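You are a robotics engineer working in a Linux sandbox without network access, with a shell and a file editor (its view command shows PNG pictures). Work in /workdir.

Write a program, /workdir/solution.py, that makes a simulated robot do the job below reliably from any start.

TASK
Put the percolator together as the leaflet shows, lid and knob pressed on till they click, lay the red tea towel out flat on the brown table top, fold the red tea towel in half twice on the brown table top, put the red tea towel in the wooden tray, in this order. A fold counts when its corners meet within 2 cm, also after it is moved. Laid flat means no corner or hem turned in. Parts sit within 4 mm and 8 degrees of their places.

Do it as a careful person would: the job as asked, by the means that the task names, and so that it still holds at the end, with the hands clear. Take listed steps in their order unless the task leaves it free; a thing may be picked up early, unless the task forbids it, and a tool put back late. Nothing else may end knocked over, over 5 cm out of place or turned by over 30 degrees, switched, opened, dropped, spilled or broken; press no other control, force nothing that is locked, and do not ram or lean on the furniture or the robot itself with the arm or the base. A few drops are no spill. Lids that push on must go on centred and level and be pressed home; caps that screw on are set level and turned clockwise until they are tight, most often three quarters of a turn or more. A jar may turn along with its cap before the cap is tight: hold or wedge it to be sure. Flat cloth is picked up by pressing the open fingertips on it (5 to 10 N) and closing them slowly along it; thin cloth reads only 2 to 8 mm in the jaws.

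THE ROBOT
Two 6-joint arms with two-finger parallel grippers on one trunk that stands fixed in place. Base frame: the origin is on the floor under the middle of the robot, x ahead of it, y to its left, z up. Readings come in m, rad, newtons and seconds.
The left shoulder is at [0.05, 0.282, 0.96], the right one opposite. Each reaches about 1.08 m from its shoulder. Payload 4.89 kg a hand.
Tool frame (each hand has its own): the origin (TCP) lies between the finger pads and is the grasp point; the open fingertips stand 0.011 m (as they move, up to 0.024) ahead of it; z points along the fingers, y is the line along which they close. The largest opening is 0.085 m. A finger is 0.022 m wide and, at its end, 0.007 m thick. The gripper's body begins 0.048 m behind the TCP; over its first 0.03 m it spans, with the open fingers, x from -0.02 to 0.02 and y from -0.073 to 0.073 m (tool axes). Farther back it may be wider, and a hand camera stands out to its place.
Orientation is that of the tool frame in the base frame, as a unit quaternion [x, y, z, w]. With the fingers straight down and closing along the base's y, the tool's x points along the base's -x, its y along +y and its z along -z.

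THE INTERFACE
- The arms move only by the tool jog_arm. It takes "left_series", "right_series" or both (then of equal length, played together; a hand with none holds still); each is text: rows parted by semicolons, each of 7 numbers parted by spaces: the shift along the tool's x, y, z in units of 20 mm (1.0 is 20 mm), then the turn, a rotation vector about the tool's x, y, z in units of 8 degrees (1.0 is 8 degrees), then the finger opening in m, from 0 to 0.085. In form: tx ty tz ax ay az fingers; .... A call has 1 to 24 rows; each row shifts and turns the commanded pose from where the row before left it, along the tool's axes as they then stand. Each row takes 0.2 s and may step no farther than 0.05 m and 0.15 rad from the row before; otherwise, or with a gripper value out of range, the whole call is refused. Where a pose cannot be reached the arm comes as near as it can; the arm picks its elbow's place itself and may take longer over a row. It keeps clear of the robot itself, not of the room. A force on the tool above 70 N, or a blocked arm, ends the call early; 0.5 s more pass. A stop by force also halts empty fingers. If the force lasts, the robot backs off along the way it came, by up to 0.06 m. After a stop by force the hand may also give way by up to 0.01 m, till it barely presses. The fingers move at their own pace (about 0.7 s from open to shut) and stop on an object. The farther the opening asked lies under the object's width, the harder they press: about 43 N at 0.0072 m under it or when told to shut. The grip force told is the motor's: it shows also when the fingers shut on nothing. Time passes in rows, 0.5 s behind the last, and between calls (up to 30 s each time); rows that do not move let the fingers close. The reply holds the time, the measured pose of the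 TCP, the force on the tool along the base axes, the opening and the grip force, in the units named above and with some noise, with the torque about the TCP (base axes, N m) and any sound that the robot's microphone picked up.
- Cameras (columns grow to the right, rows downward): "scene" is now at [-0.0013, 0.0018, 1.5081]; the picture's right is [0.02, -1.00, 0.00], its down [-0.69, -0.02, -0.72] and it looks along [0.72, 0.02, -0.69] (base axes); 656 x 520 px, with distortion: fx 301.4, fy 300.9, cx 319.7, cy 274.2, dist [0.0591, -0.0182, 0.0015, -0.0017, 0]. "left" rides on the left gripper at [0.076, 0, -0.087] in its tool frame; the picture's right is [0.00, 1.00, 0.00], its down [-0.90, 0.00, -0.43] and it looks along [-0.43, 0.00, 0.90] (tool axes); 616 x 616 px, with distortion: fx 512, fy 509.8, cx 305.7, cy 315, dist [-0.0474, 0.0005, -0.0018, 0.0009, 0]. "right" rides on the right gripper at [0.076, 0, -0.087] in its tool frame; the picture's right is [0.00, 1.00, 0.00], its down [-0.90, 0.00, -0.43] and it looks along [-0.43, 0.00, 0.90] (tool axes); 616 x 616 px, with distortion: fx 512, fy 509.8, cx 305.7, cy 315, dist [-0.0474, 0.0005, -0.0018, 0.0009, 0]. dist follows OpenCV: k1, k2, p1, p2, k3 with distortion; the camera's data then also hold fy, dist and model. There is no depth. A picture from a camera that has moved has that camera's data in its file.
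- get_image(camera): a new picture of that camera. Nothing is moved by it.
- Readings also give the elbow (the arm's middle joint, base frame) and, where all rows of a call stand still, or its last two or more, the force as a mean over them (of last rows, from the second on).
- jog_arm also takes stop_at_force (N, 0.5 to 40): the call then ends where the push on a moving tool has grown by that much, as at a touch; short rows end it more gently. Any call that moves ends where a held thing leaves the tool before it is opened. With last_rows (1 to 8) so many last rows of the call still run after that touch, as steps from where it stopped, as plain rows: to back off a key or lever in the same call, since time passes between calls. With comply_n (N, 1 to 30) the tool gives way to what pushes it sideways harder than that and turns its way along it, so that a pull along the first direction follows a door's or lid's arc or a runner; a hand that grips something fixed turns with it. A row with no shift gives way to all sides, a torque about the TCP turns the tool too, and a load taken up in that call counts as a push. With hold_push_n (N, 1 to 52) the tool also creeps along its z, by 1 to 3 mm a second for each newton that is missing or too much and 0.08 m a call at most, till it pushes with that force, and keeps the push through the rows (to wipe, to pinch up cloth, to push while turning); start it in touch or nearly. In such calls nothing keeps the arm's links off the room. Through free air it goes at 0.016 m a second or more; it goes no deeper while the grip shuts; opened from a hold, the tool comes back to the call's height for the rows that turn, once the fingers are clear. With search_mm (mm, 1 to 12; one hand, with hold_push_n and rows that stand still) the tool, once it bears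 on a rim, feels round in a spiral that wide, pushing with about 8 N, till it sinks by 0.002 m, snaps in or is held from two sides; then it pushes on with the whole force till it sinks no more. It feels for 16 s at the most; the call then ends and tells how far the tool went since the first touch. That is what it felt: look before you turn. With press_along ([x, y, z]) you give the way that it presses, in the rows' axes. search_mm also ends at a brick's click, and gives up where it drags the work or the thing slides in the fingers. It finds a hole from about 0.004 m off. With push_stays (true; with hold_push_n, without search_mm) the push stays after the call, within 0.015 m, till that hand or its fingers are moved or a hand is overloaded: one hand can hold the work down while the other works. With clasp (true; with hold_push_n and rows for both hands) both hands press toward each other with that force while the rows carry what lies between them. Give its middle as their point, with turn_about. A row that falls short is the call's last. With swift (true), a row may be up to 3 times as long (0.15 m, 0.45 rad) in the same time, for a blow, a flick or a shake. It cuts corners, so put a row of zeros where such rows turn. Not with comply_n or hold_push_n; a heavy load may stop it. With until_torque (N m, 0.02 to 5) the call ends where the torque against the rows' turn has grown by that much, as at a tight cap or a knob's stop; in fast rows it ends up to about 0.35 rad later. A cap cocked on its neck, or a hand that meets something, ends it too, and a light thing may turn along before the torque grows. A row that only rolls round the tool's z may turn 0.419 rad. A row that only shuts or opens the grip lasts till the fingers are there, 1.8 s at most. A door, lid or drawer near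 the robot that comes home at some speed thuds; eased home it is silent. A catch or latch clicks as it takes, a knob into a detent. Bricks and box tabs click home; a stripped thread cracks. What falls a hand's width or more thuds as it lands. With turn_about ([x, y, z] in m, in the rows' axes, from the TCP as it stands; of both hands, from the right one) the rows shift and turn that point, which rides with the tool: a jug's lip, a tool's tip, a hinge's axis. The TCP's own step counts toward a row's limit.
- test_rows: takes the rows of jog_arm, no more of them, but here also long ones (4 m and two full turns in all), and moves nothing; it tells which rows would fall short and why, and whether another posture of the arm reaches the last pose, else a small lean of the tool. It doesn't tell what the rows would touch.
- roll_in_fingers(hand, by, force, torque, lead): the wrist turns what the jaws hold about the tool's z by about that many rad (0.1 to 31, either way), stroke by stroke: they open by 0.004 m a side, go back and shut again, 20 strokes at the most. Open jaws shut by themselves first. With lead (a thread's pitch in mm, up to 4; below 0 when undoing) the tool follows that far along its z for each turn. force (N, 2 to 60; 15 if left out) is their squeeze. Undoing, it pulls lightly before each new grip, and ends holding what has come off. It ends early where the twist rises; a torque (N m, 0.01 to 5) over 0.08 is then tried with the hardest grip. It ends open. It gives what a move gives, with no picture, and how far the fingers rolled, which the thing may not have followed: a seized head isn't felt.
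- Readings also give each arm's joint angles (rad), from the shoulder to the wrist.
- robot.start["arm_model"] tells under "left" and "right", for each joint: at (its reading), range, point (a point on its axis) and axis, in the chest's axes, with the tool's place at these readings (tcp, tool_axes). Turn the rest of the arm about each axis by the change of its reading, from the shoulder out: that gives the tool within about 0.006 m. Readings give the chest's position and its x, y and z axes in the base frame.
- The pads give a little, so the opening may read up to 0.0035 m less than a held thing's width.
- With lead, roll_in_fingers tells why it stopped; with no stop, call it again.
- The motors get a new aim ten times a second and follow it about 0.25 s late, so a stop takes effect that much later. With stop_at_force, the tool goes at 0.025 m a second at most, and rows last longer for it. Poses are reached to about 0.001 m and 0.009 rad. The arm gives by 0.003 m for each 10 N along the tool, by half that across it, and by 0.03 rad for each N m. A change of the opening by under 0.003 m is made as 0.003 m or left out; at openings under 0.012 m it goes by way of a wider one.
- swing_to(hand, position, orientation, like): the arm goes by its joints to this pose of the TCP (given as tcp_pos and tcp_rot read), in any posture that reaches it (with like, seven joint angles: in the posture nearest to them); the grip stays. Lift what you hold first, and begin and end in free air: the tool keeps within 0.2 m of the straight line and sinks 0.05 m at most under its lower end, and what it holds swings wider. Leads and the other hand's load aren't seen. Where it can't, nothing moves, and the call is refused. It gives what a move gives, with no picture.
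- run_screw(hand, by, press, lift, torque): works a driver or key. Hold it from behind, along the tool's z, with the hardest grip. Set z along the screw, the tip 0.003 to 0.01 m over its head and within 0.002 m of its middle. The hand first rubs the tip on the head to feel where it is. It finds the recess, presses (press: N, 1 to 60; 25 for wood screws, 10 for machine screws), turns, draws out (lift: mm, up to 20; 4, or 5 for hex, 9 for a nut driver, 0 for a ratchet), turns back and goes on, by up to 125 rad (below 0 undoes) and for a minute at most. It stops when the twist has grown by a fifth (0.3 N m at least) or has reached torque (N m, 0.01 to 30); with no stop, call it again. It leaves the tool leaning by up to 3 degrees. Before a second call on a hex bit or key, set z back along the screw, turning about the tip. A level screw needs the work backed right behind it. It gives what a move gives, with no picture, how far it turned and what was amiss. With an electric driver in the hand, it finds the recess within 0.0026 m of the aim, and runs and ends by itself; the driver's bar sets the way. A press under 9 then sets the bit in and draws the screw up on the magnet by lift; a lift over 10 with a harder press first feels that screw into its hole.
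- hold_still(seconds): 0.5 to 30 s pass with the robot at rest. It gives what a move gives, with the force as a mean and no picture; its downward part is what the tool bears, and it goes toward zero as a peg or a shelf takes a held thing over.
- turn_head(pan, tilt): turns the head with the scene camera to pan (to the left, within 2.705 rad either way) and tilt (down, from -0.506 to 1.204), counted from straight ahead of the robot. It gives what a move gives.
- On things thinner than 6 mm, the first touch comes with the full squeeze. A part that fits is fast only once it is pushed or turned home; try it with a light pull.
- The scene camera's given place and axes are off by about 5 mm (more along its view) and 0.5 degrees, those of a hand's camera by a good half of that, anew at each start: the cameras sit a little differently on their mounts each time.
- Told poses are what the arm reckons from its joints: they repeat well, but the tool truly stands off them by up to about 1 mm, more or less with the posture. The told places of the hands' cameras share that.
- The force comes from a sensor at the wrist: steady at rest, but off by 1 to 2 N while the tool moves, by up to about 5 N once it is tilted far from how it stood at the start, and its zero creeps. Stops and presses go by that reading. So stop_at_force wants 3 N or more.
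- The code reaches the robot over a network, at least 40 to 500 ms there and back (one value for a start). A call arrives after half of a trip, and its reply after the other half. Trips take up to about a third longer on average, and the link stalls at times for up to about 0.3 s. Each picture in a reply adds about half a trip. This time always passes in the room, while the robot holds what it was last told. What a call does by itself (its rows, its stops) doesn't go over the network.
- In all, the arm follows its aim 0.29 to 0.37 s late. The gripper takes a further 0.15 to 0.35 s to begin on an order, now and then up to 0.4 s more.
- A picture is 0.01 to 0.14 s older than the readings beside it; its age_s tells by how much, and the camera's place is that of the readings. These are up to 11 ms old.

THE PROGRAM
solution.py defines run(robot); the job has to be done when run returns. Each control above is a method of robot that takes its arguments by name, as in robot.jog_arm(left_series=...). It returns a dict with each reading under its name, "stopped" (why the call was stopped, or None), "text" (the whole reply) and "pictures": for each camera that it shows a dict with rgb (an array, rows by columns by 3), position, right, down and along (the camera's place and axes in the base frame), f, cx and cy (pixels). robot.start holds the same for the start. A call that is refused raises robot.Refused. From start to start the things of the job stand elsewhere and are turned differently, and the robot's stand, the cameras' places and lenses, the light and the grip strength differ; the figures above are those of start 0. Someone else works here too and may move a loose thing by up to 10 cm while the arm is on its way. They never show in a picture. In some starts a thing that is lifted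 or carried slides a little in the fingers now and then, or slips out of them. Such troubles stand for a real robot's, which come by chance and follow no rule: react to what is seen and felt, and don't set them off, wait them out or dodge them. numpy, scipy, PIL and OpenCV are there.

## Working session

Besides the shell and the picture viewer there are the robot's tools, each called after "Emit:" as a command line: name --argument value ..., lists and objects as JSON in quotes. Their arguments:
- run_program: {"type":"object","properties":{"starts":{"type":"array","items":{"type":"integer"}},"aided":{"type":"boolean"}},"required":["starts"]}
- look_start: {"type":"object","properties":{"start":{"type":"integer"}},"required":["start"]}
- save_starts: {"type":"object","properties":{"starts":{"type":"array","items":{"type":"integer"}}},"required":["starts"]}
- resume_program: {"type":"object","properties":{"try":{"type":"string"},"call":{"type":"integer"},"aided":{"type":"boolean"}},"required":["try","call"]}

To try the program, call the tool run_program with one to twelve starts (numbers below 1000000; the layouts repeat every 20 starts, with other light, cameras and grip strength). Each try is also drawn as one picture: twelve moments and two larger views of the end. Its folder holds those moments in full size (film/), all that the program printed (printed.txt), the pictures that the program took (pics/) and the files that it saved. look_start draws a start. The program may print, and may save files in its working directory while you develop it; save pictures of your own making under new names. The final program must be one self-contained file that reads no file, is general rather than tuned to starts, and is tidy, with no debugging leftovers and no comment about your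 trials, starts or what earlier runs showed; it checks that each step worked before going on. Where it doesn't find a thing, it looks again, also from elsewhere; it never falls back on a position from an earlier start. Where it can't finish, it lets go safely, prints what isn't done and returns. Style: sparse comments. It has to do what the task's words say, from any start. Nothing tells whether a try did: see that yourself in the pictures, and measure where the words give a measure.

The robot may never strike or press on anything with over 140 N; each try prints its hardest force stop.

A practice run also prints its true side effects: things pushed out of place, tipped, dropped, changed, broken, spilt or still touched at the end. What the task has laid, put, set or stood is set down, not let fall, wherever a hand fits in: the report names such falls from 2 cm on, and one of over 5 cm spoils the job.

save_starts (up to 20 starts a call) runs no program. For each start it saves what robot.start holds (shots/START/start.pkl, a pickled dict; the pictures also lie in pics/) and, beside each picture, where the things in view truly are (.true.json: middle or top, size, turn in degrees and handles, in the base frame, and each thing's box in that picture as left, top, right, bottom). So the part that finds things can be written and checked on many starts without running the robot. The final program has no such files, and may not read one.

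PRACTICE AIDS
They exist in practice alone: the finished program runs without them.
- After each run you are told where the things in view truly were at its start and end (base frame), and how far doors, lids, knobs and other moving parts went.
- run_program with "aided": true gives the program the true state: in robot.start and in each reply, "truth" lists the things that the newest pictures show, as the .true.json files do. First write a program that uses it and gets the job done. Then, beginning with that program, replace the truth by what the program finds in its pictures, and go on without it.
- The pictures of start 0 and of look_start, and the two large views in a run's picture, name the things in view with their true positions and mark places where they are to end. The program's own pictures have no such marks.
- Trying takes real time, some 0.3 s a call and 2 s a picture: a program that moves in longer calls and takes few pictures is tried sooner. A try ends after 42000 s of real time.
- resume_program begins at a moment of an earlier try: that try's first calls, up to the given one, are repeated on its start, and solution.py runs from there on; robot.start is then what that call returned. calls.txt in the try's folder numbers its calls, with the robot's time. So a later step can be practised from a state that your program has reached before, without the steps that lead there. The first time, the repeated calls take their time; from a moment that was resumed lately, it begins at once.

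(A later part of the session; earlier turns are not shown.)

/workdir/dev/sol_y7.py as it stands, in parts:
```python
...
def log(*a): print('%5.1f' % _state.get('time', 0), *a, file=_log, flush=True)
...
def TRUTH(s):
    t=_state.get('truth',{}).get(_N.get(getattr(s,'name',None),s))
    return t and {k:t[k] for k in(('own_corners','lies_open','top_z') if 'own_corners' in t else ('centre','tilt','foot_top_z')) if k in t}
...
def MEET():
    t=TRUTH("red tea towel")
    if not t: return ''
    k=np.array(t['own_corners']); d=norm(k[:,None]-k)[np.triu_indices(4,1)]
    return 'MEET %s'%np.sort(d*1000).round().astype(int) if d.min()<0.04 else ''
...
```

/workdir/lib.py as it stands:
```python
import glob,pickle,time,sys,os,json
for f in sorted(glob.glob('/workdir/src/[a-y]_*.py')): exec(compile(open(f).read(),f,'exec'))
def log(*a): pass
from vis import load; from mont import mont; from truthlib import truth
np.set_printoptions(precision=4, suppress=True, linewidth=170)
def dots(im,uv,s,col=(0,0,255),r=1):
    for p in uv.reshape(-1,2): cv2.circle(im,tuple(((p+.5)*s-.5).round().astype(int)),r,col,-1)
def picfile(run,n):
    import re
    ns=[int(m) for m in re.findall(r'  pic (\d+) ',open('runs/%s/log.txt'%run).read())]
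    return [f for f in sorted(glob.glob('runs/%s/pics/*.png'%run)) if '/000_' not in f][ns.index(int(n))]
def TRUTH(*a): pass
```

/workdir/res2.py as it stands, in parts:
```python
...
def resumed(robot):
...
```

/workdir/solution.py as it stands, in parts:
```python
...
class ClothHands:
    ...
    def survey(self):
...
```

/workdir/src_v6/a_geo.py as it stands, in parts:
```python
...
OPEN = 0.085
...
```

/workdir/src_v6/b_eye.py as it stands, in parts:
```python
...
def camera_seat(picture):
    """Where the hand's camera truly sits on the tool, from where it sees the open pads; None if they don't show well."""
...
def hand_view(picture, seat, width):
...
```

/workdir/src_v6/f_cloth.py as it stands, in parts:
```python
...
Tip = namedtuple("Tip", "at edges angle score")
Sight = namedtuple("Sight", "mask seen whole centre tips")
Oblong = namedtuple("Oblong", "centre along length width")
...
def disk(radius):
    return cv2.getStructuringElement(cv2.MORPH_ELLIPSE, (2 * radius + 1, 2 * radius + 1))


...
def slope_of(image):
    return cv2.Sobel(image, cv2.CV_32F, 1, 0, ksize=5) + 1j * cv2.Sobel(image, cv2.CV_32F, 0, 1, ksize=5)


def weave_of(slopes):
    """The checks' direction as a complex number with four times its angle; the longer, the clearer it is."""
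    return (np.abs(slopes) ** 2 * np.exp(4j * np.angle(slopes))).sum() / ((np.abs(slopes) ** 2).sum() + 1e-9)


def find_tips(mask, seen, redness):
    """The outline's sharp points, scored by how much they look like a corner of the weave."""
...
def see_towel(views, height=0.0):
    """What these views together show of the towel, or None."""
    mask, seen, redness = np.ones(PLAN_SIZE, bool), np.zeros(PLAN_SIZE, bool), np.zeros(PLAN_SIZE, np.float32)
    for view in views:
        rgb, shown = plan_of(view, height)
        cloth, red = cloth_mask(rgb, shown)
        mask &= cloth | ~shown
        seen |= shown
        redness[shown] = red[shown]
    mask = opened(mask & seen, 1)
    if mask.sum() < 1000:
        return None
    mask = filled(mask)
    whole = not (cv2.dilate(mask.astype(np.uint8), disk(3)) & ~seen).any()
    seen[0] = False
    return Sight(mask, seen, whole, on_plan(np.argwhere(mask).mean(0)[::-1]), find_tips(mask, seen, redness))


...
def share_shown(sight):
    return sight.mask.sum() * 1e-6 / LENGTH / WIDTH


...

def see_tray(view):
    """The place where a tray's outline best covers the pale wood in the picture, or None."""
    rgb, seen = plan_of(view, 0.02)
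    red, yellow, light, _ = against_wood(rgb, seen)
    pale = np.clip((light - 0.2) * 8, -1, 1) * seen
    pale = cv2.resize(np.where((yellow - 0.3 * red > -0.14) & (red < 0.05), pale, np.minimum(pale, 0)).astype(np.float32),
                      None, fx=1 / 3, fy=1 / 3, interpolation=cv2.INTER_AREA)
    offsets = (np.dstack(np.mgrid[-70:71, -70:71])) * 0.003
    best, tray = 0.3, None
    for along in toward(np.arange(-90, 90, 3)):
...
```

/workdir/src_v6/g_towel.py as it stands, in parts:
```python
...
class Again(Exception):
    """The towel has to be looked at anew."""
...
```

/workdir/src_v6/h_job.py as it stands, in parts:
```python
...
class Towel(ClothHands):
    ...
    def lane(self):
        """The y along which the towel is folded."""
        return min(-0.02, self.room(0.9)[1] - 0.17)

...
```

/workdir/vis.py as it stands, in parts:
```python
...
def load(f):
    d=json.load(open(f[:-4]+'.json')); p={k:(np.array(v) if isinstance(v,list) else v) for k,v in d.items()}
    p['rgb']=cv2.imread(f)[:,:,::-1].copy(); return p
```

```bash
cd /workdir && sed -n 1805,2013p solution.py
```

```text
                self.lay_away()
                return True
        return False

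    def recover(self):
        """Brings the towel down if a hand holds it in the air."""
        if len(self.holders) == 2:
            self.let_go(self.holders[:1])
        if self.holders and self.holders[0].pos[2] > TABLE + 0.07:
            self.trail()

    def spread(self):
        """Takes the towel by one corner after another till it lies flat; gives what shows of it then, and the side that lies flatter."""
        while self.rig.reply["time"] < PATIENCE:
            with suppress(Again):
                self.recover()
                sight = self.survey()
                if self.holders:
                    if not self.take_second(sight):
                        self.let_go(self.holders)
                elif lies_flat(sight):
                    corners = self.raised(sight)
                    highest = max(corners, key=lambda corner: corner.lift)
                    if highest.lift < (0.019 if self.smoothed else 0.011):
                        return sight, -highest.side if highest.lift > 0.006 else 1
                    self.smooth(corners, sight)
                elif not (self.iron_corners(sight) or self.unbend_corners(sight) or self.take_hem(sight) or self.take_first(sight)):
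                    self.drag(sight)
        raise Trouble("the towel does not lie flat")

    def pinch_up(self, pinches, sight):
        if not all(pinches.values()):
            raise Again("the towel is out of reach")
        for push in (7, 10, 10):
            if self.pinch({hand: p for hand, p in pinches.items() if hand not in self.holders}, sight, push):
                return
        raise Again("the pinch took nothing")

    def lane(self):
        """The y along which the towel is folded."""
        return min(-0.02, self.room(0.9)[1] - 0.17)

    def fold_across(self, sight, under):
        """Lifts the towel by the middles of its long hems and draws the hanging halves up over the table's edge, that side's half under."""
        near, far = midline(sight.mask)
        line, drop = unit(far - near), LENGTH / 2 - SPAN / 2
        self.pinch_up({hand: self.aim(hand, spot, np.zeros(2), [-line], leans=leans) for hand, spot, leans
                       in zip(self.hands[::under], (near + 0.026 * line, far - 0.026 * line), ([25], [0, 10, 20, 25]))}, sight)
        ridge = np.array([FRONT + 0.025 + drop, self.lane() + 0.04 * (under < 0)])
        ends = {hand: ridge + hand.side * LEFT * (norm(far - near) / 2 - 0.026) for hand in self.hands}
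        upright = {hand: turn(UP, -90 * under - heading(line)) @ hand.R for hand in self.hands}
        self.hang(ends, upright, AWAY, drop + 0.067, drop + 0.035, 15)
        self.sweep(ends, upright, AWAY, [(drop + 0.06, 0.08, 25), (drop - 0.02, 0.035, 25), (0.05, 0.018, 15), (0, 0.008, 10)], 0.1)
        self.let_go(self.hands, AWAY, 0.024)
        self.centre = ridge - AWAY * drop / 2

    def steer(self, sight, first, last, push=4):
        """Presses the open fingertips on the towel at one place and yaw, and leads it along to another."""
        hand, (start, yaw), (end, final) = self.rig.left, first, last
        shares = np.r_[[0] * 5, np.linspace(0, 1, 4 + int(max(norm(end - start) / 0.007, abs(final - yaw) / 4))), 1]
        poses = [(start + (end - start) * s, tool(yaw + (final - yaw) * s)) for s in shares]
        with suppress(Again):
            self.come_down({hand: Pinch(start, np.zeros(2), tool(yaw), 0.075, 0)}, sight)
            self.rig.play({hand: [(on_tips(xy, R, 0.007, 0.075), R, 0.075) for xy, R in poses]}, hold_push_n=push)
            hand.shift(UP * 0.05, speed=0.08)
            self.centre = sight.centre + end - start
        return self.survey()

    def swivel(self, sight, way):
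        """Turns the folded towel to the left or right till its longer sides point away from the robot."""
        for _ in range(4):
            shape = oblong(sight.mask)
            angle = way * ((45 - way * heading(shape.along)) % 180 - 45)
            if abs(angle) < 12:
                return sight
            goal = np.array([FRONT + 0.03 + shape.length / 2, self.lane()])
            sight = self.steer(sight, (sight.centre, -angle / 2), (goal, angle / 2), 8)
        raise Again("the towel does not come round")

    def check_fold(self, sight, length, width):
        if not is_folded(sight, length, width):
            raise Again("the fold is not true")
        self.depth = max(norm(np.subtract(*midline(sight.mask))), length)
        return sight

    def tug(self, sight, overhang):
        """Draws the folded towel along till it lies square and stands out over the table's edge; gives what shows of it then."""
        for _ in range(4):
            near, far = midline(sight.mask)
            line = unit(far - near)
            edge, goal = far - self.depth * line, FRONT - overhang
            if abs(edge[0] - goal) < 0.004 and abs(heading(line)) < 2.5 and abs(edge[1] - self.lane()) < 0.03:
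                return sight
            ahead = max(0.052, FRONT + 0.02 - edge[0]) if goal < edge[0] else self.depth - 0.04
            last = np.array([goal + ahead - 0.002 * (goal < edge[0]), self.lane()])
            sight = self.steer(sight, (edge + ahead * line, heading(line)), (last, 0))
        raise Again("the towel does not come along")

    def take_edge(self, places):
        """Takes all the layers by their faces where they stand out over the table's edge; the lower fingers rise along its front."""
        rows = {}
        for hand, (y, yaw, camera_side) in places.items():
            (pos, R), ahead = sidelong(y, yaw, camera_side), flat3(toward(yaw))
            rows[hand] = [(pos + 0.9 * ahead * (tip_ahead(0) - tip_ahead(w) + 0.15 * w) - UP * 0.07 * w, R, w) for w in np.linspace(OPEN, 0, 10)]
        self.fly({hand: (path[0][0] + [-0.05, 0, 0.06], *path[0][1:]) for hand, path in rows.items()})
        self.rig.glide({hand: [(path[0][0] - X * 0.05,)] for hand, path in rows.items()}, speed=0.1)
        self.rig.glide({hand: [path[0]] for hand, path in rows.items()}, speed=0.025, ease=0, stop_at_force=4)
        self.rig.play(rows)
        self.rig.play({hand: path[-1:] for hand, path in rows.items()})
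        self.holders = list(rows)
        if min(hand.width for hand in rows) < HOLDS:
            self.let_go(self.holders, width=0.02)
            raise Again("the edge was missed")

    def fold_over(self, sight):
        """Takes the doubled towel by its near corners, draws it closer, and turns them over onto the far ones."""
        near, far = midline(sight.mask)
        line = unit(far - near)
        left, (middle, half) = left_of(line), span_at(sight.mask, near, line, 0.015)
        self.take_edge({hand: (middle[1] + hand.side * (half - 0.024), heading(line) - 22 * hand.side, hand.side) for hand in self.hands})
        pull = line * (FRONT + 0.032 + self.depth / 2 - far[0])
        self.lead({hand: [(hand.pos + [*pull, 0.014], turn(Y, 12) @ hand.R)] for hand in self.hands}, 0.08)
        routes = {hand: [] for hand in self.hands}
        for hand in self.hands:
            tips = (hand.pos + hand.R[:, 2] * tip_ahead(0))[:2]
            radius = (far + pull - tips) @ line - self.depth / 2
            for angle in range(15, 181, 15):
                (across, up), share = toward(angle), angle / 180
                R = turn(flat3(left), 95 * toward(angle / 2)[1]) @ hand.R
                place = at(tips + line * (radius * (1 - across) - 0.026 * share ** 1.5), 0.014 + 0.62 * radius * up + 0.014 * share)
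                routes[hand].append((place - R[:, 2] * tip_ahead(0), R))
        self.lead(routes, 0.08)
        self.rig.wait()
        guesses = {hand: middle + far - near + pull + hand.side * half * left for hand in self.hands}
        errors = {hand: corner_near(hand.look(), guess, line, hand.side * left) - guess for hand, guess in guesses.items()}
        aside = left * (errors[self.rig.left] @ left + 0.003)
        self.lead({hand: [(hand.pos + [*(aside + line * (error @ line + 0.022)), -0.012],)] for hand, error in errors.items()}, 0.03)
        self.let_go(self.hands, -line, 0.026)
        self.centre = np.array([FRONT + 0.1, middle[1]])

    def stow(self, sight):
        """Takes the folded towel where its four corners meet, and lays it in the tray along its diagonal."""
        hand, slant = self.rig.left, 33
        middle, half = span_at(sight.mask, midline(sight.mask)[0], AWAY, 0.02)
        self.take_edge({hand: (middle[1] + half - 0.026, -slant, -1)})
        way = toward(180 - slant)
        hanging = facing(left_of(way))
        self.carry({hand: [(hand.pos + [0.005, 0, 0.04],), (hand.pos + [0.07, -0.04, 0.17], trailing(hanging, way, 55)),
                           (hand.pos + [0.12, -0.06, 0.26], trailing(hanging, way, 35))]}, speed=0.1)
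        for _ in range(3):
            along = self.tray.along * np.sign(self.tray.along[0])
            way = toward(heading(along) + 180 - slant)
            ends, upright = {hand: self.tray.centre - 0.077 * along + 0.045 * left_of(along)}, {hand: facing(left_of(way))}
            self.hang(ends, upright, way, 0.225, 0.27, 35)
            if not self.tray_has_moved():
                break
        self.sweep(ends, upright, way, [(0.225, 0.22, 35), (0.165, 0.16, 35), (0.075, 0.11, 35)], 0.08)
        self.sweep(ends, upright, way, [(0.025, 0.055, 35), (0, 0.024, 35)], 0.08)
        self.let_go([hand], width=0.016)
        self.centre = self.tray.centre

    def is_stowed(self):
        sight = see_towel([self.find_tray()], 0.012)
        if sight is None:
            return False
        points = points_of(sight.mask) - self.tray.centre
        reach = np.abs(points @ np.array([self.tray.along, left_of(self.tray.along)]).T).max(0)
        return is_folded(sight, LENGTH / 2, WIDTH / 2, 0.008) and (reach < np.array(TRAY) / 2 + 0.005).all()

    def put_down(self):
        self.recover()
        self.let_go(self.holders)

    def run(self):
        for _ in range(4):
            with suppress(Again):
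                self.put_down()
                self.find_tray()
                self.fold_across(*self.spread())
                self.fold_over(self.tug(self.check_fold(self.swivel(self.survey(), -1), WIDTH, LENGTH / 2), 0.024))
                sight = self.tug(self.check_fold(self.swivel(self.survey(), 1), LENGTH / 2, WIDTH / 2), 0.03)
                self.find_tray()
                self.stow(sight)
                if self.is_stowed():
                    return
        raise Trouble("the towel does not lie folded in the tray")


def run(robot):
    rig = Rig(robot)
    worker = percolator = Assembly(rig)
    undone = ["putting the percolator together", "folding the towel and laying it in the tray", "setting the percolator back"]
    try:
        percolator.run()
        home = percolator.make_room()
        undone.pop(0)
        worker = Towel(rig, percolator.pot_posts())
        worker.run()
        undone.pop(0)
        worker.fly({})
        worker = percolator
        percolator.slide(home)
        print("Done.")
    except (Trouble, Again, robot.Refused) as why:
        print("Stopped: %s. Not done: %s." % (why, "; ".join(undone)))
        with suppress(Trouble, Again, robot.Refused):
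            worker.put_down()
    with suppress(Trouble, robot.Refused):
        rig.glide({hand: [hand.leaning(at(hand.pos, max(hand.pos[2] - TABLE, 0.3)), hand.R)] for hand in (rig.left, rig.right)})
```

```bash
cd /workdir && cat > t78.py <<'E'
import pickle, numpy as np
rs=pickle.load(open('v/weave.pkl','rb'))
for kind in 'HQT':
    sel=sorted([r for r in rs if r[2]==kind],key=lambda r:r[3][1][0])
    print(kind,len(sel),[(r[0],r[1],round(float(r[3][1][0]),2),round(float(r[3][1][1]),2)) for r in sel[:16]])
    print('  pct',np.percentile([r[3][1][0] for r in sel],[5,10,25,50,90]).round(2))
E
python3 t78.py; grep -n "PATIENCE" solution.py; sed -n 1373,1432p solution.py; cat res2.py; cat full.sh; ls runs | tail -15; sed -n 195,215p runs/080_start1083/calls.txt | cut -c1-140
```

```text
H 209 [('1045', '288', 0.1, 0.69), ('1045', '279', 0.15, 0.69), ('1045', '269', 0.18, 0.69), ('1034', '528', 0.24, 0.64), ('1083', '247', 0.25, 0.69), ('1039', '336', 0.36, 0.63), ('1034', '520', 0.4, 0.66), ('1028', '312', 0.42, 0.68), ('1061', '270', 0.45, 0.7), ('1049', '288', 0.46, 0.7), ('1039', '328', 0.48, 0.64), ('1032', '324', 0.49, 0.69), ('1072', '649', 0.49, 0.7), ('1012', '306', 0.49, 0.7), ('1063', '264', 0.49, 0.71), ('1074', '278', 0.5, 0.69)]
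  pct [0.49 0.52 0.54 0.57 0.63]
Q 142 [('1028', '339', 0.24, 0.7), ('1050', '340', 0.41, 0.65), ('1030', '353', 0.44, 0.64), ('1074', '306', 0.46, 0.68), ('1077', '367', 0.46, 0.66), ('1077', '377', 0.49, 0.65), ('1054', '341', 0.49, 0.67), ('1070', '335', 0.5, 0.67), ('1056', '311', 0.5, 0.67), ('1020', '432', 0.5, 0.67), ('1050', '330', 0.5, 0.66), ('1034', '572', 0.5, 0.67), ('1017', '436', 0.51, 0.66), ('1062', '344', 0.51, 0.66), ('1036', '302', 0.51, 0.65), ('1055', '308', 0.51, 0.67)]
  pct [0.5  0.51 0.55 0.57 0.63]
T 69 [('1050', '368', 0.33, 0.65), ('1030', '381', 0.36, 0.64), ('1077', '405', 0.4, 0.66), ('1074', '335', 0.43, 0.68), ('1045', '344', 0.44, 0.65), ('1028', '377', 0.48, 0.69), ('1055', '337', 0.48, 0.66), ('1070', '364', 0.48, 0.64), ('1024', '407', 0.5, 0.65), ('1017', '464', 0.51, 0.67), ('1044', '372', 0.51, 0.7), ('1081', '354', 0.51, 0.69), ('1054', '370', 0.51, 0.67), ('1020', '460', 0.51, 0.66), ('1018', '465', 0.53, 0.67), ('1064', '376', 0.53, 0.65)]
  pct [0.43 0.48 0.53 0.57 0.62]
1604:PATIENCE = 2000
1818:        while self.rig.reply["time"] < PATIENCE:
class ClothHands:
    def __init__(self, rig, posts):
        self.rig, self.hands, self.posts = rig, (rig.left, rig.right), posts
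        self.tray, self.tray_from_afar, self.centre, self.holders = None, None, np.array([0.88, 0.1]), []

    @property
    def free(self):
        return [hand for hand in self.hands if hand not in self.holders]

    def fly(self, goals):
        """Takes the free hands to their poses from above; one that has none gets out of the way."""
        routes = {}
        for hand in self.free:
            pos, R, width = goals.get(hand) or (at((0.6, 0.45 * hand.side), 0.36), tool(), OPEN)
            height = 0.22 if min(pos[1], hand.pos[1]) < self.posts[0][1] + 0.2 else 0.12
            routes[hand] = [hand.leaning(at(hand.pos, max(hand.pos[2] - TABLE, height)), hand.R),
                            (*hand.leaning(at(pos, max(pos[2] - TABLE, height)), R), width), (pos, R)]
        if routes and not self.rig.glide(routes):
            for hand in self.free:
                hand.move((hand.pos + [-0.02, 0.08 * hand.side, 0.05],), hand.leaning(at((0.62, 0.4 * hand.side), 0.3), tool()))
            raise Again("the way was blocked")

    def overlook(self, centre):
        x = np.clip(centre[0] - 0.075, 0.66, 0.72)
        R = tool(0, np.clip(np.degrees(np.arctan((centre[0] - 0.075 - x) / 0.47)), 0, 25))
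        y = np.clip(centre[1], -0.15, 0.25)
        self.fly({hand: (*hand.leaning(at((x, y + 0.13 * hand.side), 0.38), R), OPEN) for hand in self.free})
        return [hand.look() for hand in self.free]

    def survey(self):
        for retry in (self.centre, (0.78, 0.0), (0.95, 0.1), (0.85, 0.35), (0.8, -0.2)):
            sight = see_towel(self.overlook(retry))
            if sight and not sight.whole and not self.holders:
                sight = see_towel(self.overlook(sight.centre))
            if sight:
                self.centre = sight.centre
                return sight
        raise Trouble("the towel was not found")

    def find_tray(self):
        """Notes where the tray stands; gives the view of it."""
        self.tray_from_afar = self.rig.scene()
        guess = see_tray(self.tray_from_afar)
        for x, y in ([guess.centre] if guess else []) + [(0.87, 0.42), (0.87, 0.62), (0.87, 0.25)]:
            self.fly({self.rig.left: (at((min(x - 0.1, 0.76), y), 0.36), tool(0, 8), OPEN)})
            view = self.rig.left.look()
            self.tray = see_tray(view)
            if self.tray:
                return view
        raise Trouble("the tray was not found")

    def tray_has_moved(self):
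        """Follows the tray with the head's camera, which tells a change of place better than the place itself."""
        view = self.rig.scene()
        shift = shift_of(self.tray, self.tray_from_afar, view)
        self.tray, self.tray_from_afar = self.tray._replace(centre=self.tray.centre + shift), view
        return norm(shift) > 0.005

    def rim(self):
        corners = corners_of(self.tray)
# res.py RUN devfile : builds solution.py for resume_program (embeds arm model, camera seats, pot and tray)
import sys,re
exec(open('lib.py').read())
run='runs/'+sys.argv[1]; n=int(run.split('start')[-1])%20
st=pickle.load(open('shots/%d/start.pkl'%n,'rb'))
seats={c:[a.tolist() for a in camera_seat(load(run+'/pics/000_%s.png'%c))] for c in('left','right')}

pot,spout='[0.85,-0.44,0.74]','0.0'
T=truth(n)['wooden tray inside']
def plain(o):
    if isinstance(o,dict): return {k:plain(v) for k,v in o.items()}
    return o.tolist() if hasattr(o,'tolist') else o
pre='''
_MODEL=%r
_SEATS=%r
def resumed(robot):
    global camera_seat
    spy=Spy(robot); start=dict(robot.hold_still(seconds=0.5)); start['arm_model']=_MODEL; start['pictures']={'left':'left','right':'right'}
    spy.start=start; camera_seat=lambda c:[np.array(a) for a in _SEATS[c]]
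    rig=Rig(spy)
    for h in (rig.left,rig.right): h.asked=min(OPEN,h.width) if h.width>0.009 else 0
    pot=Assembly(rig); pot.places[POT.name]=np.array(%s); pot.spout=%s; pot.done=list(PARTS)
    towel=Towel(rig,pot.pot_posts()); towel.tray=Oblong(np.array(%r),toward(%r),*TRAY); towel.centre=np.array([0.77,0.0])
    return rig,pot,towel
'''%(plain(st['arm_model']),seats,pot,spout,T['top'][:2],T['yaw']+90)
src=''.join(open(f).read() for f in sorted(glob.glob('src/[a-y]_*.py')))
open('solution.py','w').write(src+open('dev/dbg.py').read()+pre+open(sys.argv[2]).read())
#!/bin/bash
# full.sh CAP : dev build of the whole program
cd /workdir; cat src/[a-z]_*.py dev/dbg.py dev/r2.py > solution.py; echo "CAP=${1:-900}" >> solution.py; python3 -m pyflakes solution.py 2>/dev/null; python3 -c "import ast;ast.parse(open('solution.py').read())"
077_start1067
078_start1067
079_start1067
080_start1072
080_start1073
080_start1074
080_start1075
080_start1076
080_start1077
080_start1078
080_start1079
080_start1080
080_start1081
080_start1082
080_start1083
195 407.6 s jog_arm
196 411.7 s jog_arm
197 415.7 s jog_arm
198 417.1 s jog_arm
199 420.2 s jog_arm
200 420.4 s get_image
201 420.7 s get_image
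202 423.8 s jog_arm
203 424.0 s get_image
204 426.4 s jog_arm
205 430.9 s jog_arm
206 432.9 s jog_arm
207 436.0 s jog_arm
208 436.2 s get_image
209 436.5 s get_image
210 440.4 s jog_arm
211 443.8 s jog_arm
212 445.9 s jog_arm
213 449.0 s jog_arm
214 451.8 s jog_arm
215 452.9 s jog_arm
```

```bash
cd /workdir && python3 - <<'E'
import re
p='src/f_cloth.py'; s=open(p).read()
s=s.replace('Sight = namedtuple("Sight", "mask seen whole centre tips")','Sight = namedtuple("Sight", "mask seen whole centre tips redness")')
s=s.replace('find_tips(mask, seen, redness))\n','find_tips(mask, seen, redness), redness)\n')
s=s.replace('''def see_tray(view):
''','''def is_rucked(sight):
    """Whether the checks run crooked somewhere, as they do where the top layer is pushed up or a corner is curled."""
    inner, core = (cv2.erode(sight.mask.astype(np.uint8), disk(radius)) > 0 for radius in (5, 15))
    slope = slope_of(sight.redness)
    power = np.abs(slope) ** 2 * inner
    square = power * np.cos(4 * np.angle(slope) - np.angle(weave_of(slope[inner])))
    straight, total = (cv2.GaussianBlur(image.astype(np.float32), (0, 0), 18)[core] for image in (square, power))
    return (straight < 0.3 * total).any()


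def see_tray(view):
''')
open(p,'w').write(s)
p='src/h_job.py'; s=open(p).read()
old='''abs(edge[1] - self.lane()) < 0.03:
                return sight
'''
assert s.count(old)==1
s=s.replace(old,'''abs(edge[1] - self.lane()) < 0.03:
                if is_rucked(sight):
                    raise Again("the towel is rucked up")
                return sight
''')
open(p,'w').write(s)
E
diff -r src src_v6; grep -n "Sight(" src/*; ls dev; cat dev/y7.py; cat dev/dbg.py
```

```text
diff -r src/f_cloth.py src_v6/f_cloth.py
8c8
< Sight = namedtuple("Sight", "mask seen whole centre tips redness")
---
> Sight = namedtuple("Sight", "mask seen whole centre tips")
143c143
<     return Sight(mask, seen, whole, on_plan(np.argwhere(mask).mean(0)[::-1]), find_tips(mask, seen, redness), redness)
---
>     return Sight(mask, seen, whole, on_plan(np.argwhere(mask).mean(0)[::-1]), find_tips(mask, seen, redness))
273,282d272
< 
< 
< def is_rucked(sight):
<     """Whether the checks run crooked somewhere, as they do where the top layer is pushed up or a corner is curled."""
<     inner, core = (cv2.erode(sight.mask.astype(np.uint8), disk(radius)) > 0 for radius in (5, 15))
<     slope = slope_of(sight.redness)
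<     power = np.abs(slope) ** 2 * inner
<     square = power * np.cos(4 * np.angle(slope) - np.angle(weave_of(slope[inner])))
<     straight, total = (cv2.GaussianBlur(image.astype(np.float32), (0, 0), 18)[core] for image in (square, power))
<     return (straight < 0.3 * total).any()
diff -r src/h_job.py src_v6/h_job.py
310,311d309
<                 if is_rucked(sight):
<                     raise Again("the towel is rucked up")
src/f_cloth.py:143:    return Sight(mask, seen, whole, on_plan(np.argwhere(mask).mean(0)[::-1]), find_tips(mask, seen, redness), redness)
base.py
cv.py
dbg.py
drop.py
drop2.py
e1.py
e2.py
e3.py
e4.py
e5.py
e6.py
fit.py
guard.py
inv.py
inv2.py
inv3.py
inv4.py
kin.py
r1.py
r2.py
r3.py
sol_y7.py
x1.py
x2.py
x3.py
x4.py
x5.py
x6.py
x7.py
xlib.py
y1.py
y2.py
y3.py
y4.py
y5.py
y6.py
y7.py
def run(robot):
    rig,pot,t=resumed(robot); t.centre=np.array([0.78,0.0]); t.laid_flat=True; t.ironed=True
    global PATIENCE; PATIENCE=1300
    try:
        t.run(); log('DONE',TRUTH("red tea towel"),MEET())
    except (Again,Trouble) as why: log('STOP',why)


np.set_printoptions(precision=4, suppress=True, linewidth=200)
_log = open('log.txt', 'w')
_state = {}
def log(*a): print('%5.1f' % _state.get('time', 0), *a, file=_log, flush=True)
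_N={'pot':'percolator pot','pump stem':'pump stem','basket':'grounds basket','spreader disc':'spreader disc','lid':'percolator lid','knob':'lid knob'}
def TRUTH(s):
    t=_state.get('truth',{}).get(_N.get(getattr(s,'name',None),s))
    return t and {k:t[k] for k in(('own_corners','lies_open','top_z') if 'own_corners' in t else ('centre','tilt','foot_top_z')) if k in t}
CAP=9e9
class Cap(Exception): pass
class Spy:
    def __init__(s, robot): s._r=robot; s.start=robot.start; s.Refused=robot.Refused; s.n=0
    def __getattr__(s, k):
        f=getattr(s._r,k)
        def g(**kw):
            if _state.get('time',0)>CAP: raise Cap()
            r=f(**kw); s.n+=1
            if 'time' in r: _state['time']=r['time']
            if r.get('stopped'): log('  STOPPED',repr(r['stopped']))
            for t in r.get('truth') or []: _state.setdefault('truth',{})[t['name']]=t
            if k=='get_image': log('  pic',s.n,kw['camera'])
            else:
                ex=[l[:160] for l in r['text'].split('\n') if l and not l.startswith(('stops so far','left_','right_','time','chest','head','left joints','right joints'))]
                if ex: log('  !!',s.n,ex)
            return r
        return g
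def SHOT(what, hands):
    for h in hands: h.look()
    log(what, [(h.pos, round(h.width * 1000, 1), h.force.round(0)) for h in hands], TRUTH("red tea towel"), MEET())
def SCENE(what, hands):
    hands=list(hands); hands[0].rig.scene()
    log(what, [(h.pos, round(h.width * 1000, 1)) for h in hands], TRUTH("red tea towel"), MEET())
def MEET():
    t=TRUTH("red tea towel")
    if not t: return ''
    k=np.array(t['own_corners']); d=norm(k[:,None]-k)[np.triu_indices(4,1)]
    return 'MEET %s'%np.sort(d*1000).round().astype(int) if d.min()<0.04 else ''
def SPANS(sight):
    near, far = midline(sight.mask); line = unit(far - near); side = left_of(line); mid = (near + far) / 2
    w = [2 * span_at(sight.mask, p, line, a)[1] for p, a in ((near, 0.025), (mid, 0), (far, -0.025))]
    d = [2 * span_at(sight.mask, mid, side, a)[1] for a in (w[1] / 2 - 0.028, 0, 0.028 - w[1] / 2)]
    return 'W', np.round(np.array(w) * 1000), 'D', np.round(np.array(d) * 1000)
if 'Again' in globals(): Again.__init__=lambda s,*a:(log('AGAIN',*a),Exception.__init__(s,*a))[1]
```

```bash
cd /workdir && python3 - <<'E'
p='src/f_cloth.py'; s=open(p).read()
old=s[s.index('    slope = slope_of(sight.redness)'):s.index('def see_tray')]
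new='''    slope = slope_of(sight.redness)
    weave, power = weave_of(slope[inner]), np.abs(slope) ** 2 * inner
    square = power * np.cos(4 * np.angle(slope) - np.angle(weave))
    straight, total = (cv2.GaussianBlur(image.astype(np.float32), (0, 0), 18)[core] for image in (square, power))
    return (straight < 0.45 * abs(weave) * total).any()


'''
open(p,'w').write(s.replace(old,new))
E
cat lib.py | head -20
cat > t79.py <<'E'
# is_rucked on the folded states of earlier runs
from lib import *
from multiprocessing import Pool
def one(d):
    seat={c:camera_seat(load(d+'/pics/000_%s.png'%c)) for c in('left','right')}
    def V(f): return hand_view(load(f),seat[f.split('_')[-1][:-4]],OPEN)
    fs=[f for f in sorted(glob.glob(d+'/pics/*.png')) if '/000_' not in f]; out=[]
    for g in [(a,b) for a,b in zip(fs[-42:],fs[-41:]) if a.endswith('left.png') and b.endswith('right.png') and int(b[-13:-10])-int(a[-12:-9])==1]:
        vs=[V(f) for f in g]
        if min(v.tool_pos[2] for v in vs)<1.08: continue
        s=see_towel(vs)
        if not s: continue
        sh=share_shown(s)
        if not(0.40<sh<0.56 or 0.19<sh<0.3): continue
        inner,core=(cv2.erode(s.mask.astype(np.uint8),disk(r))>0 for r in(5,15)); sl=slope_of(s.redness); w=weave_of(sl[inner]); pw=np.abs(sl)**2*inner
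        a,b=(cv2.GaussianBlur(i.astype(np.float32),(0,0),18)[core] for i in(pw*np.cos(4*np.angle(sl)-np.angle(w)),pw))
        out.append((round(float((a/b).min()/abs(w)),2),d[-4:],g[0][-12:-9],'H' if sh>0.35 else 'Q',round(float(abs(w)),2),bool(is_rucked(s))))
    return out
with Pool(4) as p: rs=sum(p.map(one,[d for r in sys.argv[1:] for d in sorted(glob.glob('runs/%s_start*'%r))]),[])
print(len(rs)); [print(r) for r in sorted(rs)[:20]]
E
ls runs | grep start10 | sed 's/_start.*//' | sort | uniq -c
```

```text
import glob,pickle,time,sys,os,json
for f in sorted(glob.glob('/workdir/src/[a-y]_*.py')): exec(compile(open(f).read(),f,'exec'))
def log(*a): pass
from vis import load; from mont import mont; from truthlib import truth
np.set_printoptions(precision=4, suppress=True, linewidth=170)
def dots(im,uv,s,col=(0,0,255),r=1):
    for p in uv.reshape(-1,2): cv2.circle(im,tuple(((p+.5)*s-.5).round().astype(int)),r,col,-1)
def picfile(run,n):
    import re
    ns=[int(m) for m in re.findall(r'  pic (\d+) ',open('runs/%s/log.txt'%run).read())]
    return [f for f in sorted(glob.glob('runs/%s/pics/*.png'%run)) if '/000_' not in f][ns.index(int(n))]
def TRUTH(*a): pass
     10 033
     12 047
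      1 048
      1 049
      1 050
      1 051
     12 052
     12 053
      1 054
      1 055
      1 056
      1 057
     12 061
      1 062
      1 063
     12 064
      1 065
     12 074
      1 075
      1 076
      1 077
      1 078
      1 079
     12 080
```

```bash
cd /workdir && time python3 t79.py 052 053 061 064 074 080
```

```text
417
(0.14, '1045', '288', 'H', 0.68, True)
(0.23, '1045', '279', 'H', 0.66, True)
(0.27, '1045', '269', 'H', 0.67, True)
(0.35, '1028', '339', 'Q', 0.67, True)
(0.36, '1083', '247', 'H', 0.67, True)
(0.39, '1034', '528', 'H', 0.62, True)
(0.59, '1039', '336', 'H', 0.62, False)
(0.62, '1034', '520', 'H', 0.65, False)
(0.63, '1028', '312', 'H', 0.67, False)
(0.64, '1050', '340', 'Q', 0.64, False)
(0.64, '1061', '270', 'H', 0.7, False)
(0.66, '1049', '288', 'H', 0.7, False)
(0.69, '1030', '353', 'Q', 0.63, False)
(0.7, '1012', '306', 'H', 0.7, False)
(0.7, '1034', '545', 'H', 0.7, False)
(0.7, '1063', '264', 'H', 0.71, False)
(0.7, '1072', '649', 'H', 0.7, False)
(0.7, '1074', '306', 'Q', 0.67, False)
(0.7, '1077', '367', 'Q', 0.66, False)
(0.71, '1032', '324', 'H', 0.69, False)
real	1m40.945s
user	3m7.423s
sys	0m6.554s
```

```bash
cd /workdir && sed -i 's/straight < 0.45 \* abs(weave)/straight < 0.5 * abs(weave)/' src/f_cloth.py && cat > dev/y8.py <<'E'
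def run(robot):
    rig,pot,t=resumed(robot); t.centre=np.array([0.70,-0.02])
    try:
        s=t.survey(); log('RUCKED',is_rucked(s),TRUTH("red tea towel"),MEET())
        t.run(); log('DONE',TRUTH("red tea towel"),MEET())
    except (Again,Trouble) as why: log('STOP',why)
E
python3 res2.py 080_start1083 dev/y8.py && python3 -c "import ast;ast.parse(open('solution.py').read())"; sed -n 1608,1622p clean_v6.py; sed -n 995,1003p clean_v6.py
```

```text
def sidelong(y, yaw, camera_side):
    """The pose with the shut fingertips one over the other at the table's edge."""
    R = tool(yaw, 72, -90 * camera_side)
    return at((FRONT - 0.003 - 0.011 * abs(toward(yaw)[1]), y), 0.004) - R[:, 2] * tip_ahead(0), R


class Towel(ClothHands):
    def __init__(self, rig, posts):
        super().__init__(rig, posts)
        self.hem_side, self.doubted, self.depth = {}, [], 0
        self.laid_flat = self.ironed = self.unbent = self.smoothed = False
        self.poor_lays = self.short_lays = 0

    def at_corner(self, hand, tip, other):
        """A pinch across that hem of the corner which runs most nearly toward the other place."""
    def make_room(self):
        """Sets the percolator aside; gives the place where it stood."""
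        home = self.places[POT.name]
        self.travel(at((0.74, -0.46), 0.31), tool(), OPEN)
        edge = right_edge(self.hand.look())
        self.slide((min(home[0], 0.85), min(home[1], max(edge + 0.075, -0.46))))
        return home
```

Emit:
resume_program --try "080_start1083" --call 209 --aided true

```text
start 1083: the program ran to its end; ended at 954 s after 274 calls; force stops 0; side effects: none; picture: runs/081_start1083/film.png
truly, at the start (base frame, m): percolator pot middle [0.928, -0.189, 0.802], turned -78.0 degrees; pump stem middle [0.8, -0.069, 0.798], turned -72.0 degrees; grounds basket middle [0.894, -0.329, 0.759], turned -173.0 degrees; spreader disc middle [0.698, -0.061, 0.747], turned -41.0 degrees; percolator lid middle [0.686, -0.38, 0.754], turned -41.0 degrees; lid knob middle [0.809, -0.163, 0.753], turned -136.0 degrees; red tea towel middle [0.848, 0.129, 0.758], its own corners [[0.765, 0.14, 0.741], [0.853, 0.179, 0.741], [0.994, 0.188, 0.741], [0.893, 0.044, 0.741]], 29% lying open; wooden tray inside top [0.886, 0.357, 0.744], turned -92.0 degrees
truly, at the end (base frame, m): percolator pot middle [0.849, -0.462, 0.802], turned -78.0 degrees; percolator lid middle [0.849, -0.459, 0.873], turned -30.0 degrees; lid knob middle [0.849, -0.459, 0.89], turned -140.0 degrees; red tea towel middle [0.886, 0.363, 0.748], its own corners [[0.794, 0.438, 0.748], [0.794, 0.438, 0.747], [0.795, 0.438, 0.745], [0.792, 0.432, 0.751]], 26% lying open; brown table top top [0.91, 0.1, 0.74], turned -90.0 degrees; wooden tray inside top [0.886, 0.357, 0.744], turned -92.0 degrees; wooden tray middle [0.886, 0.357, 0.755], turned -92.0 degrees
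```

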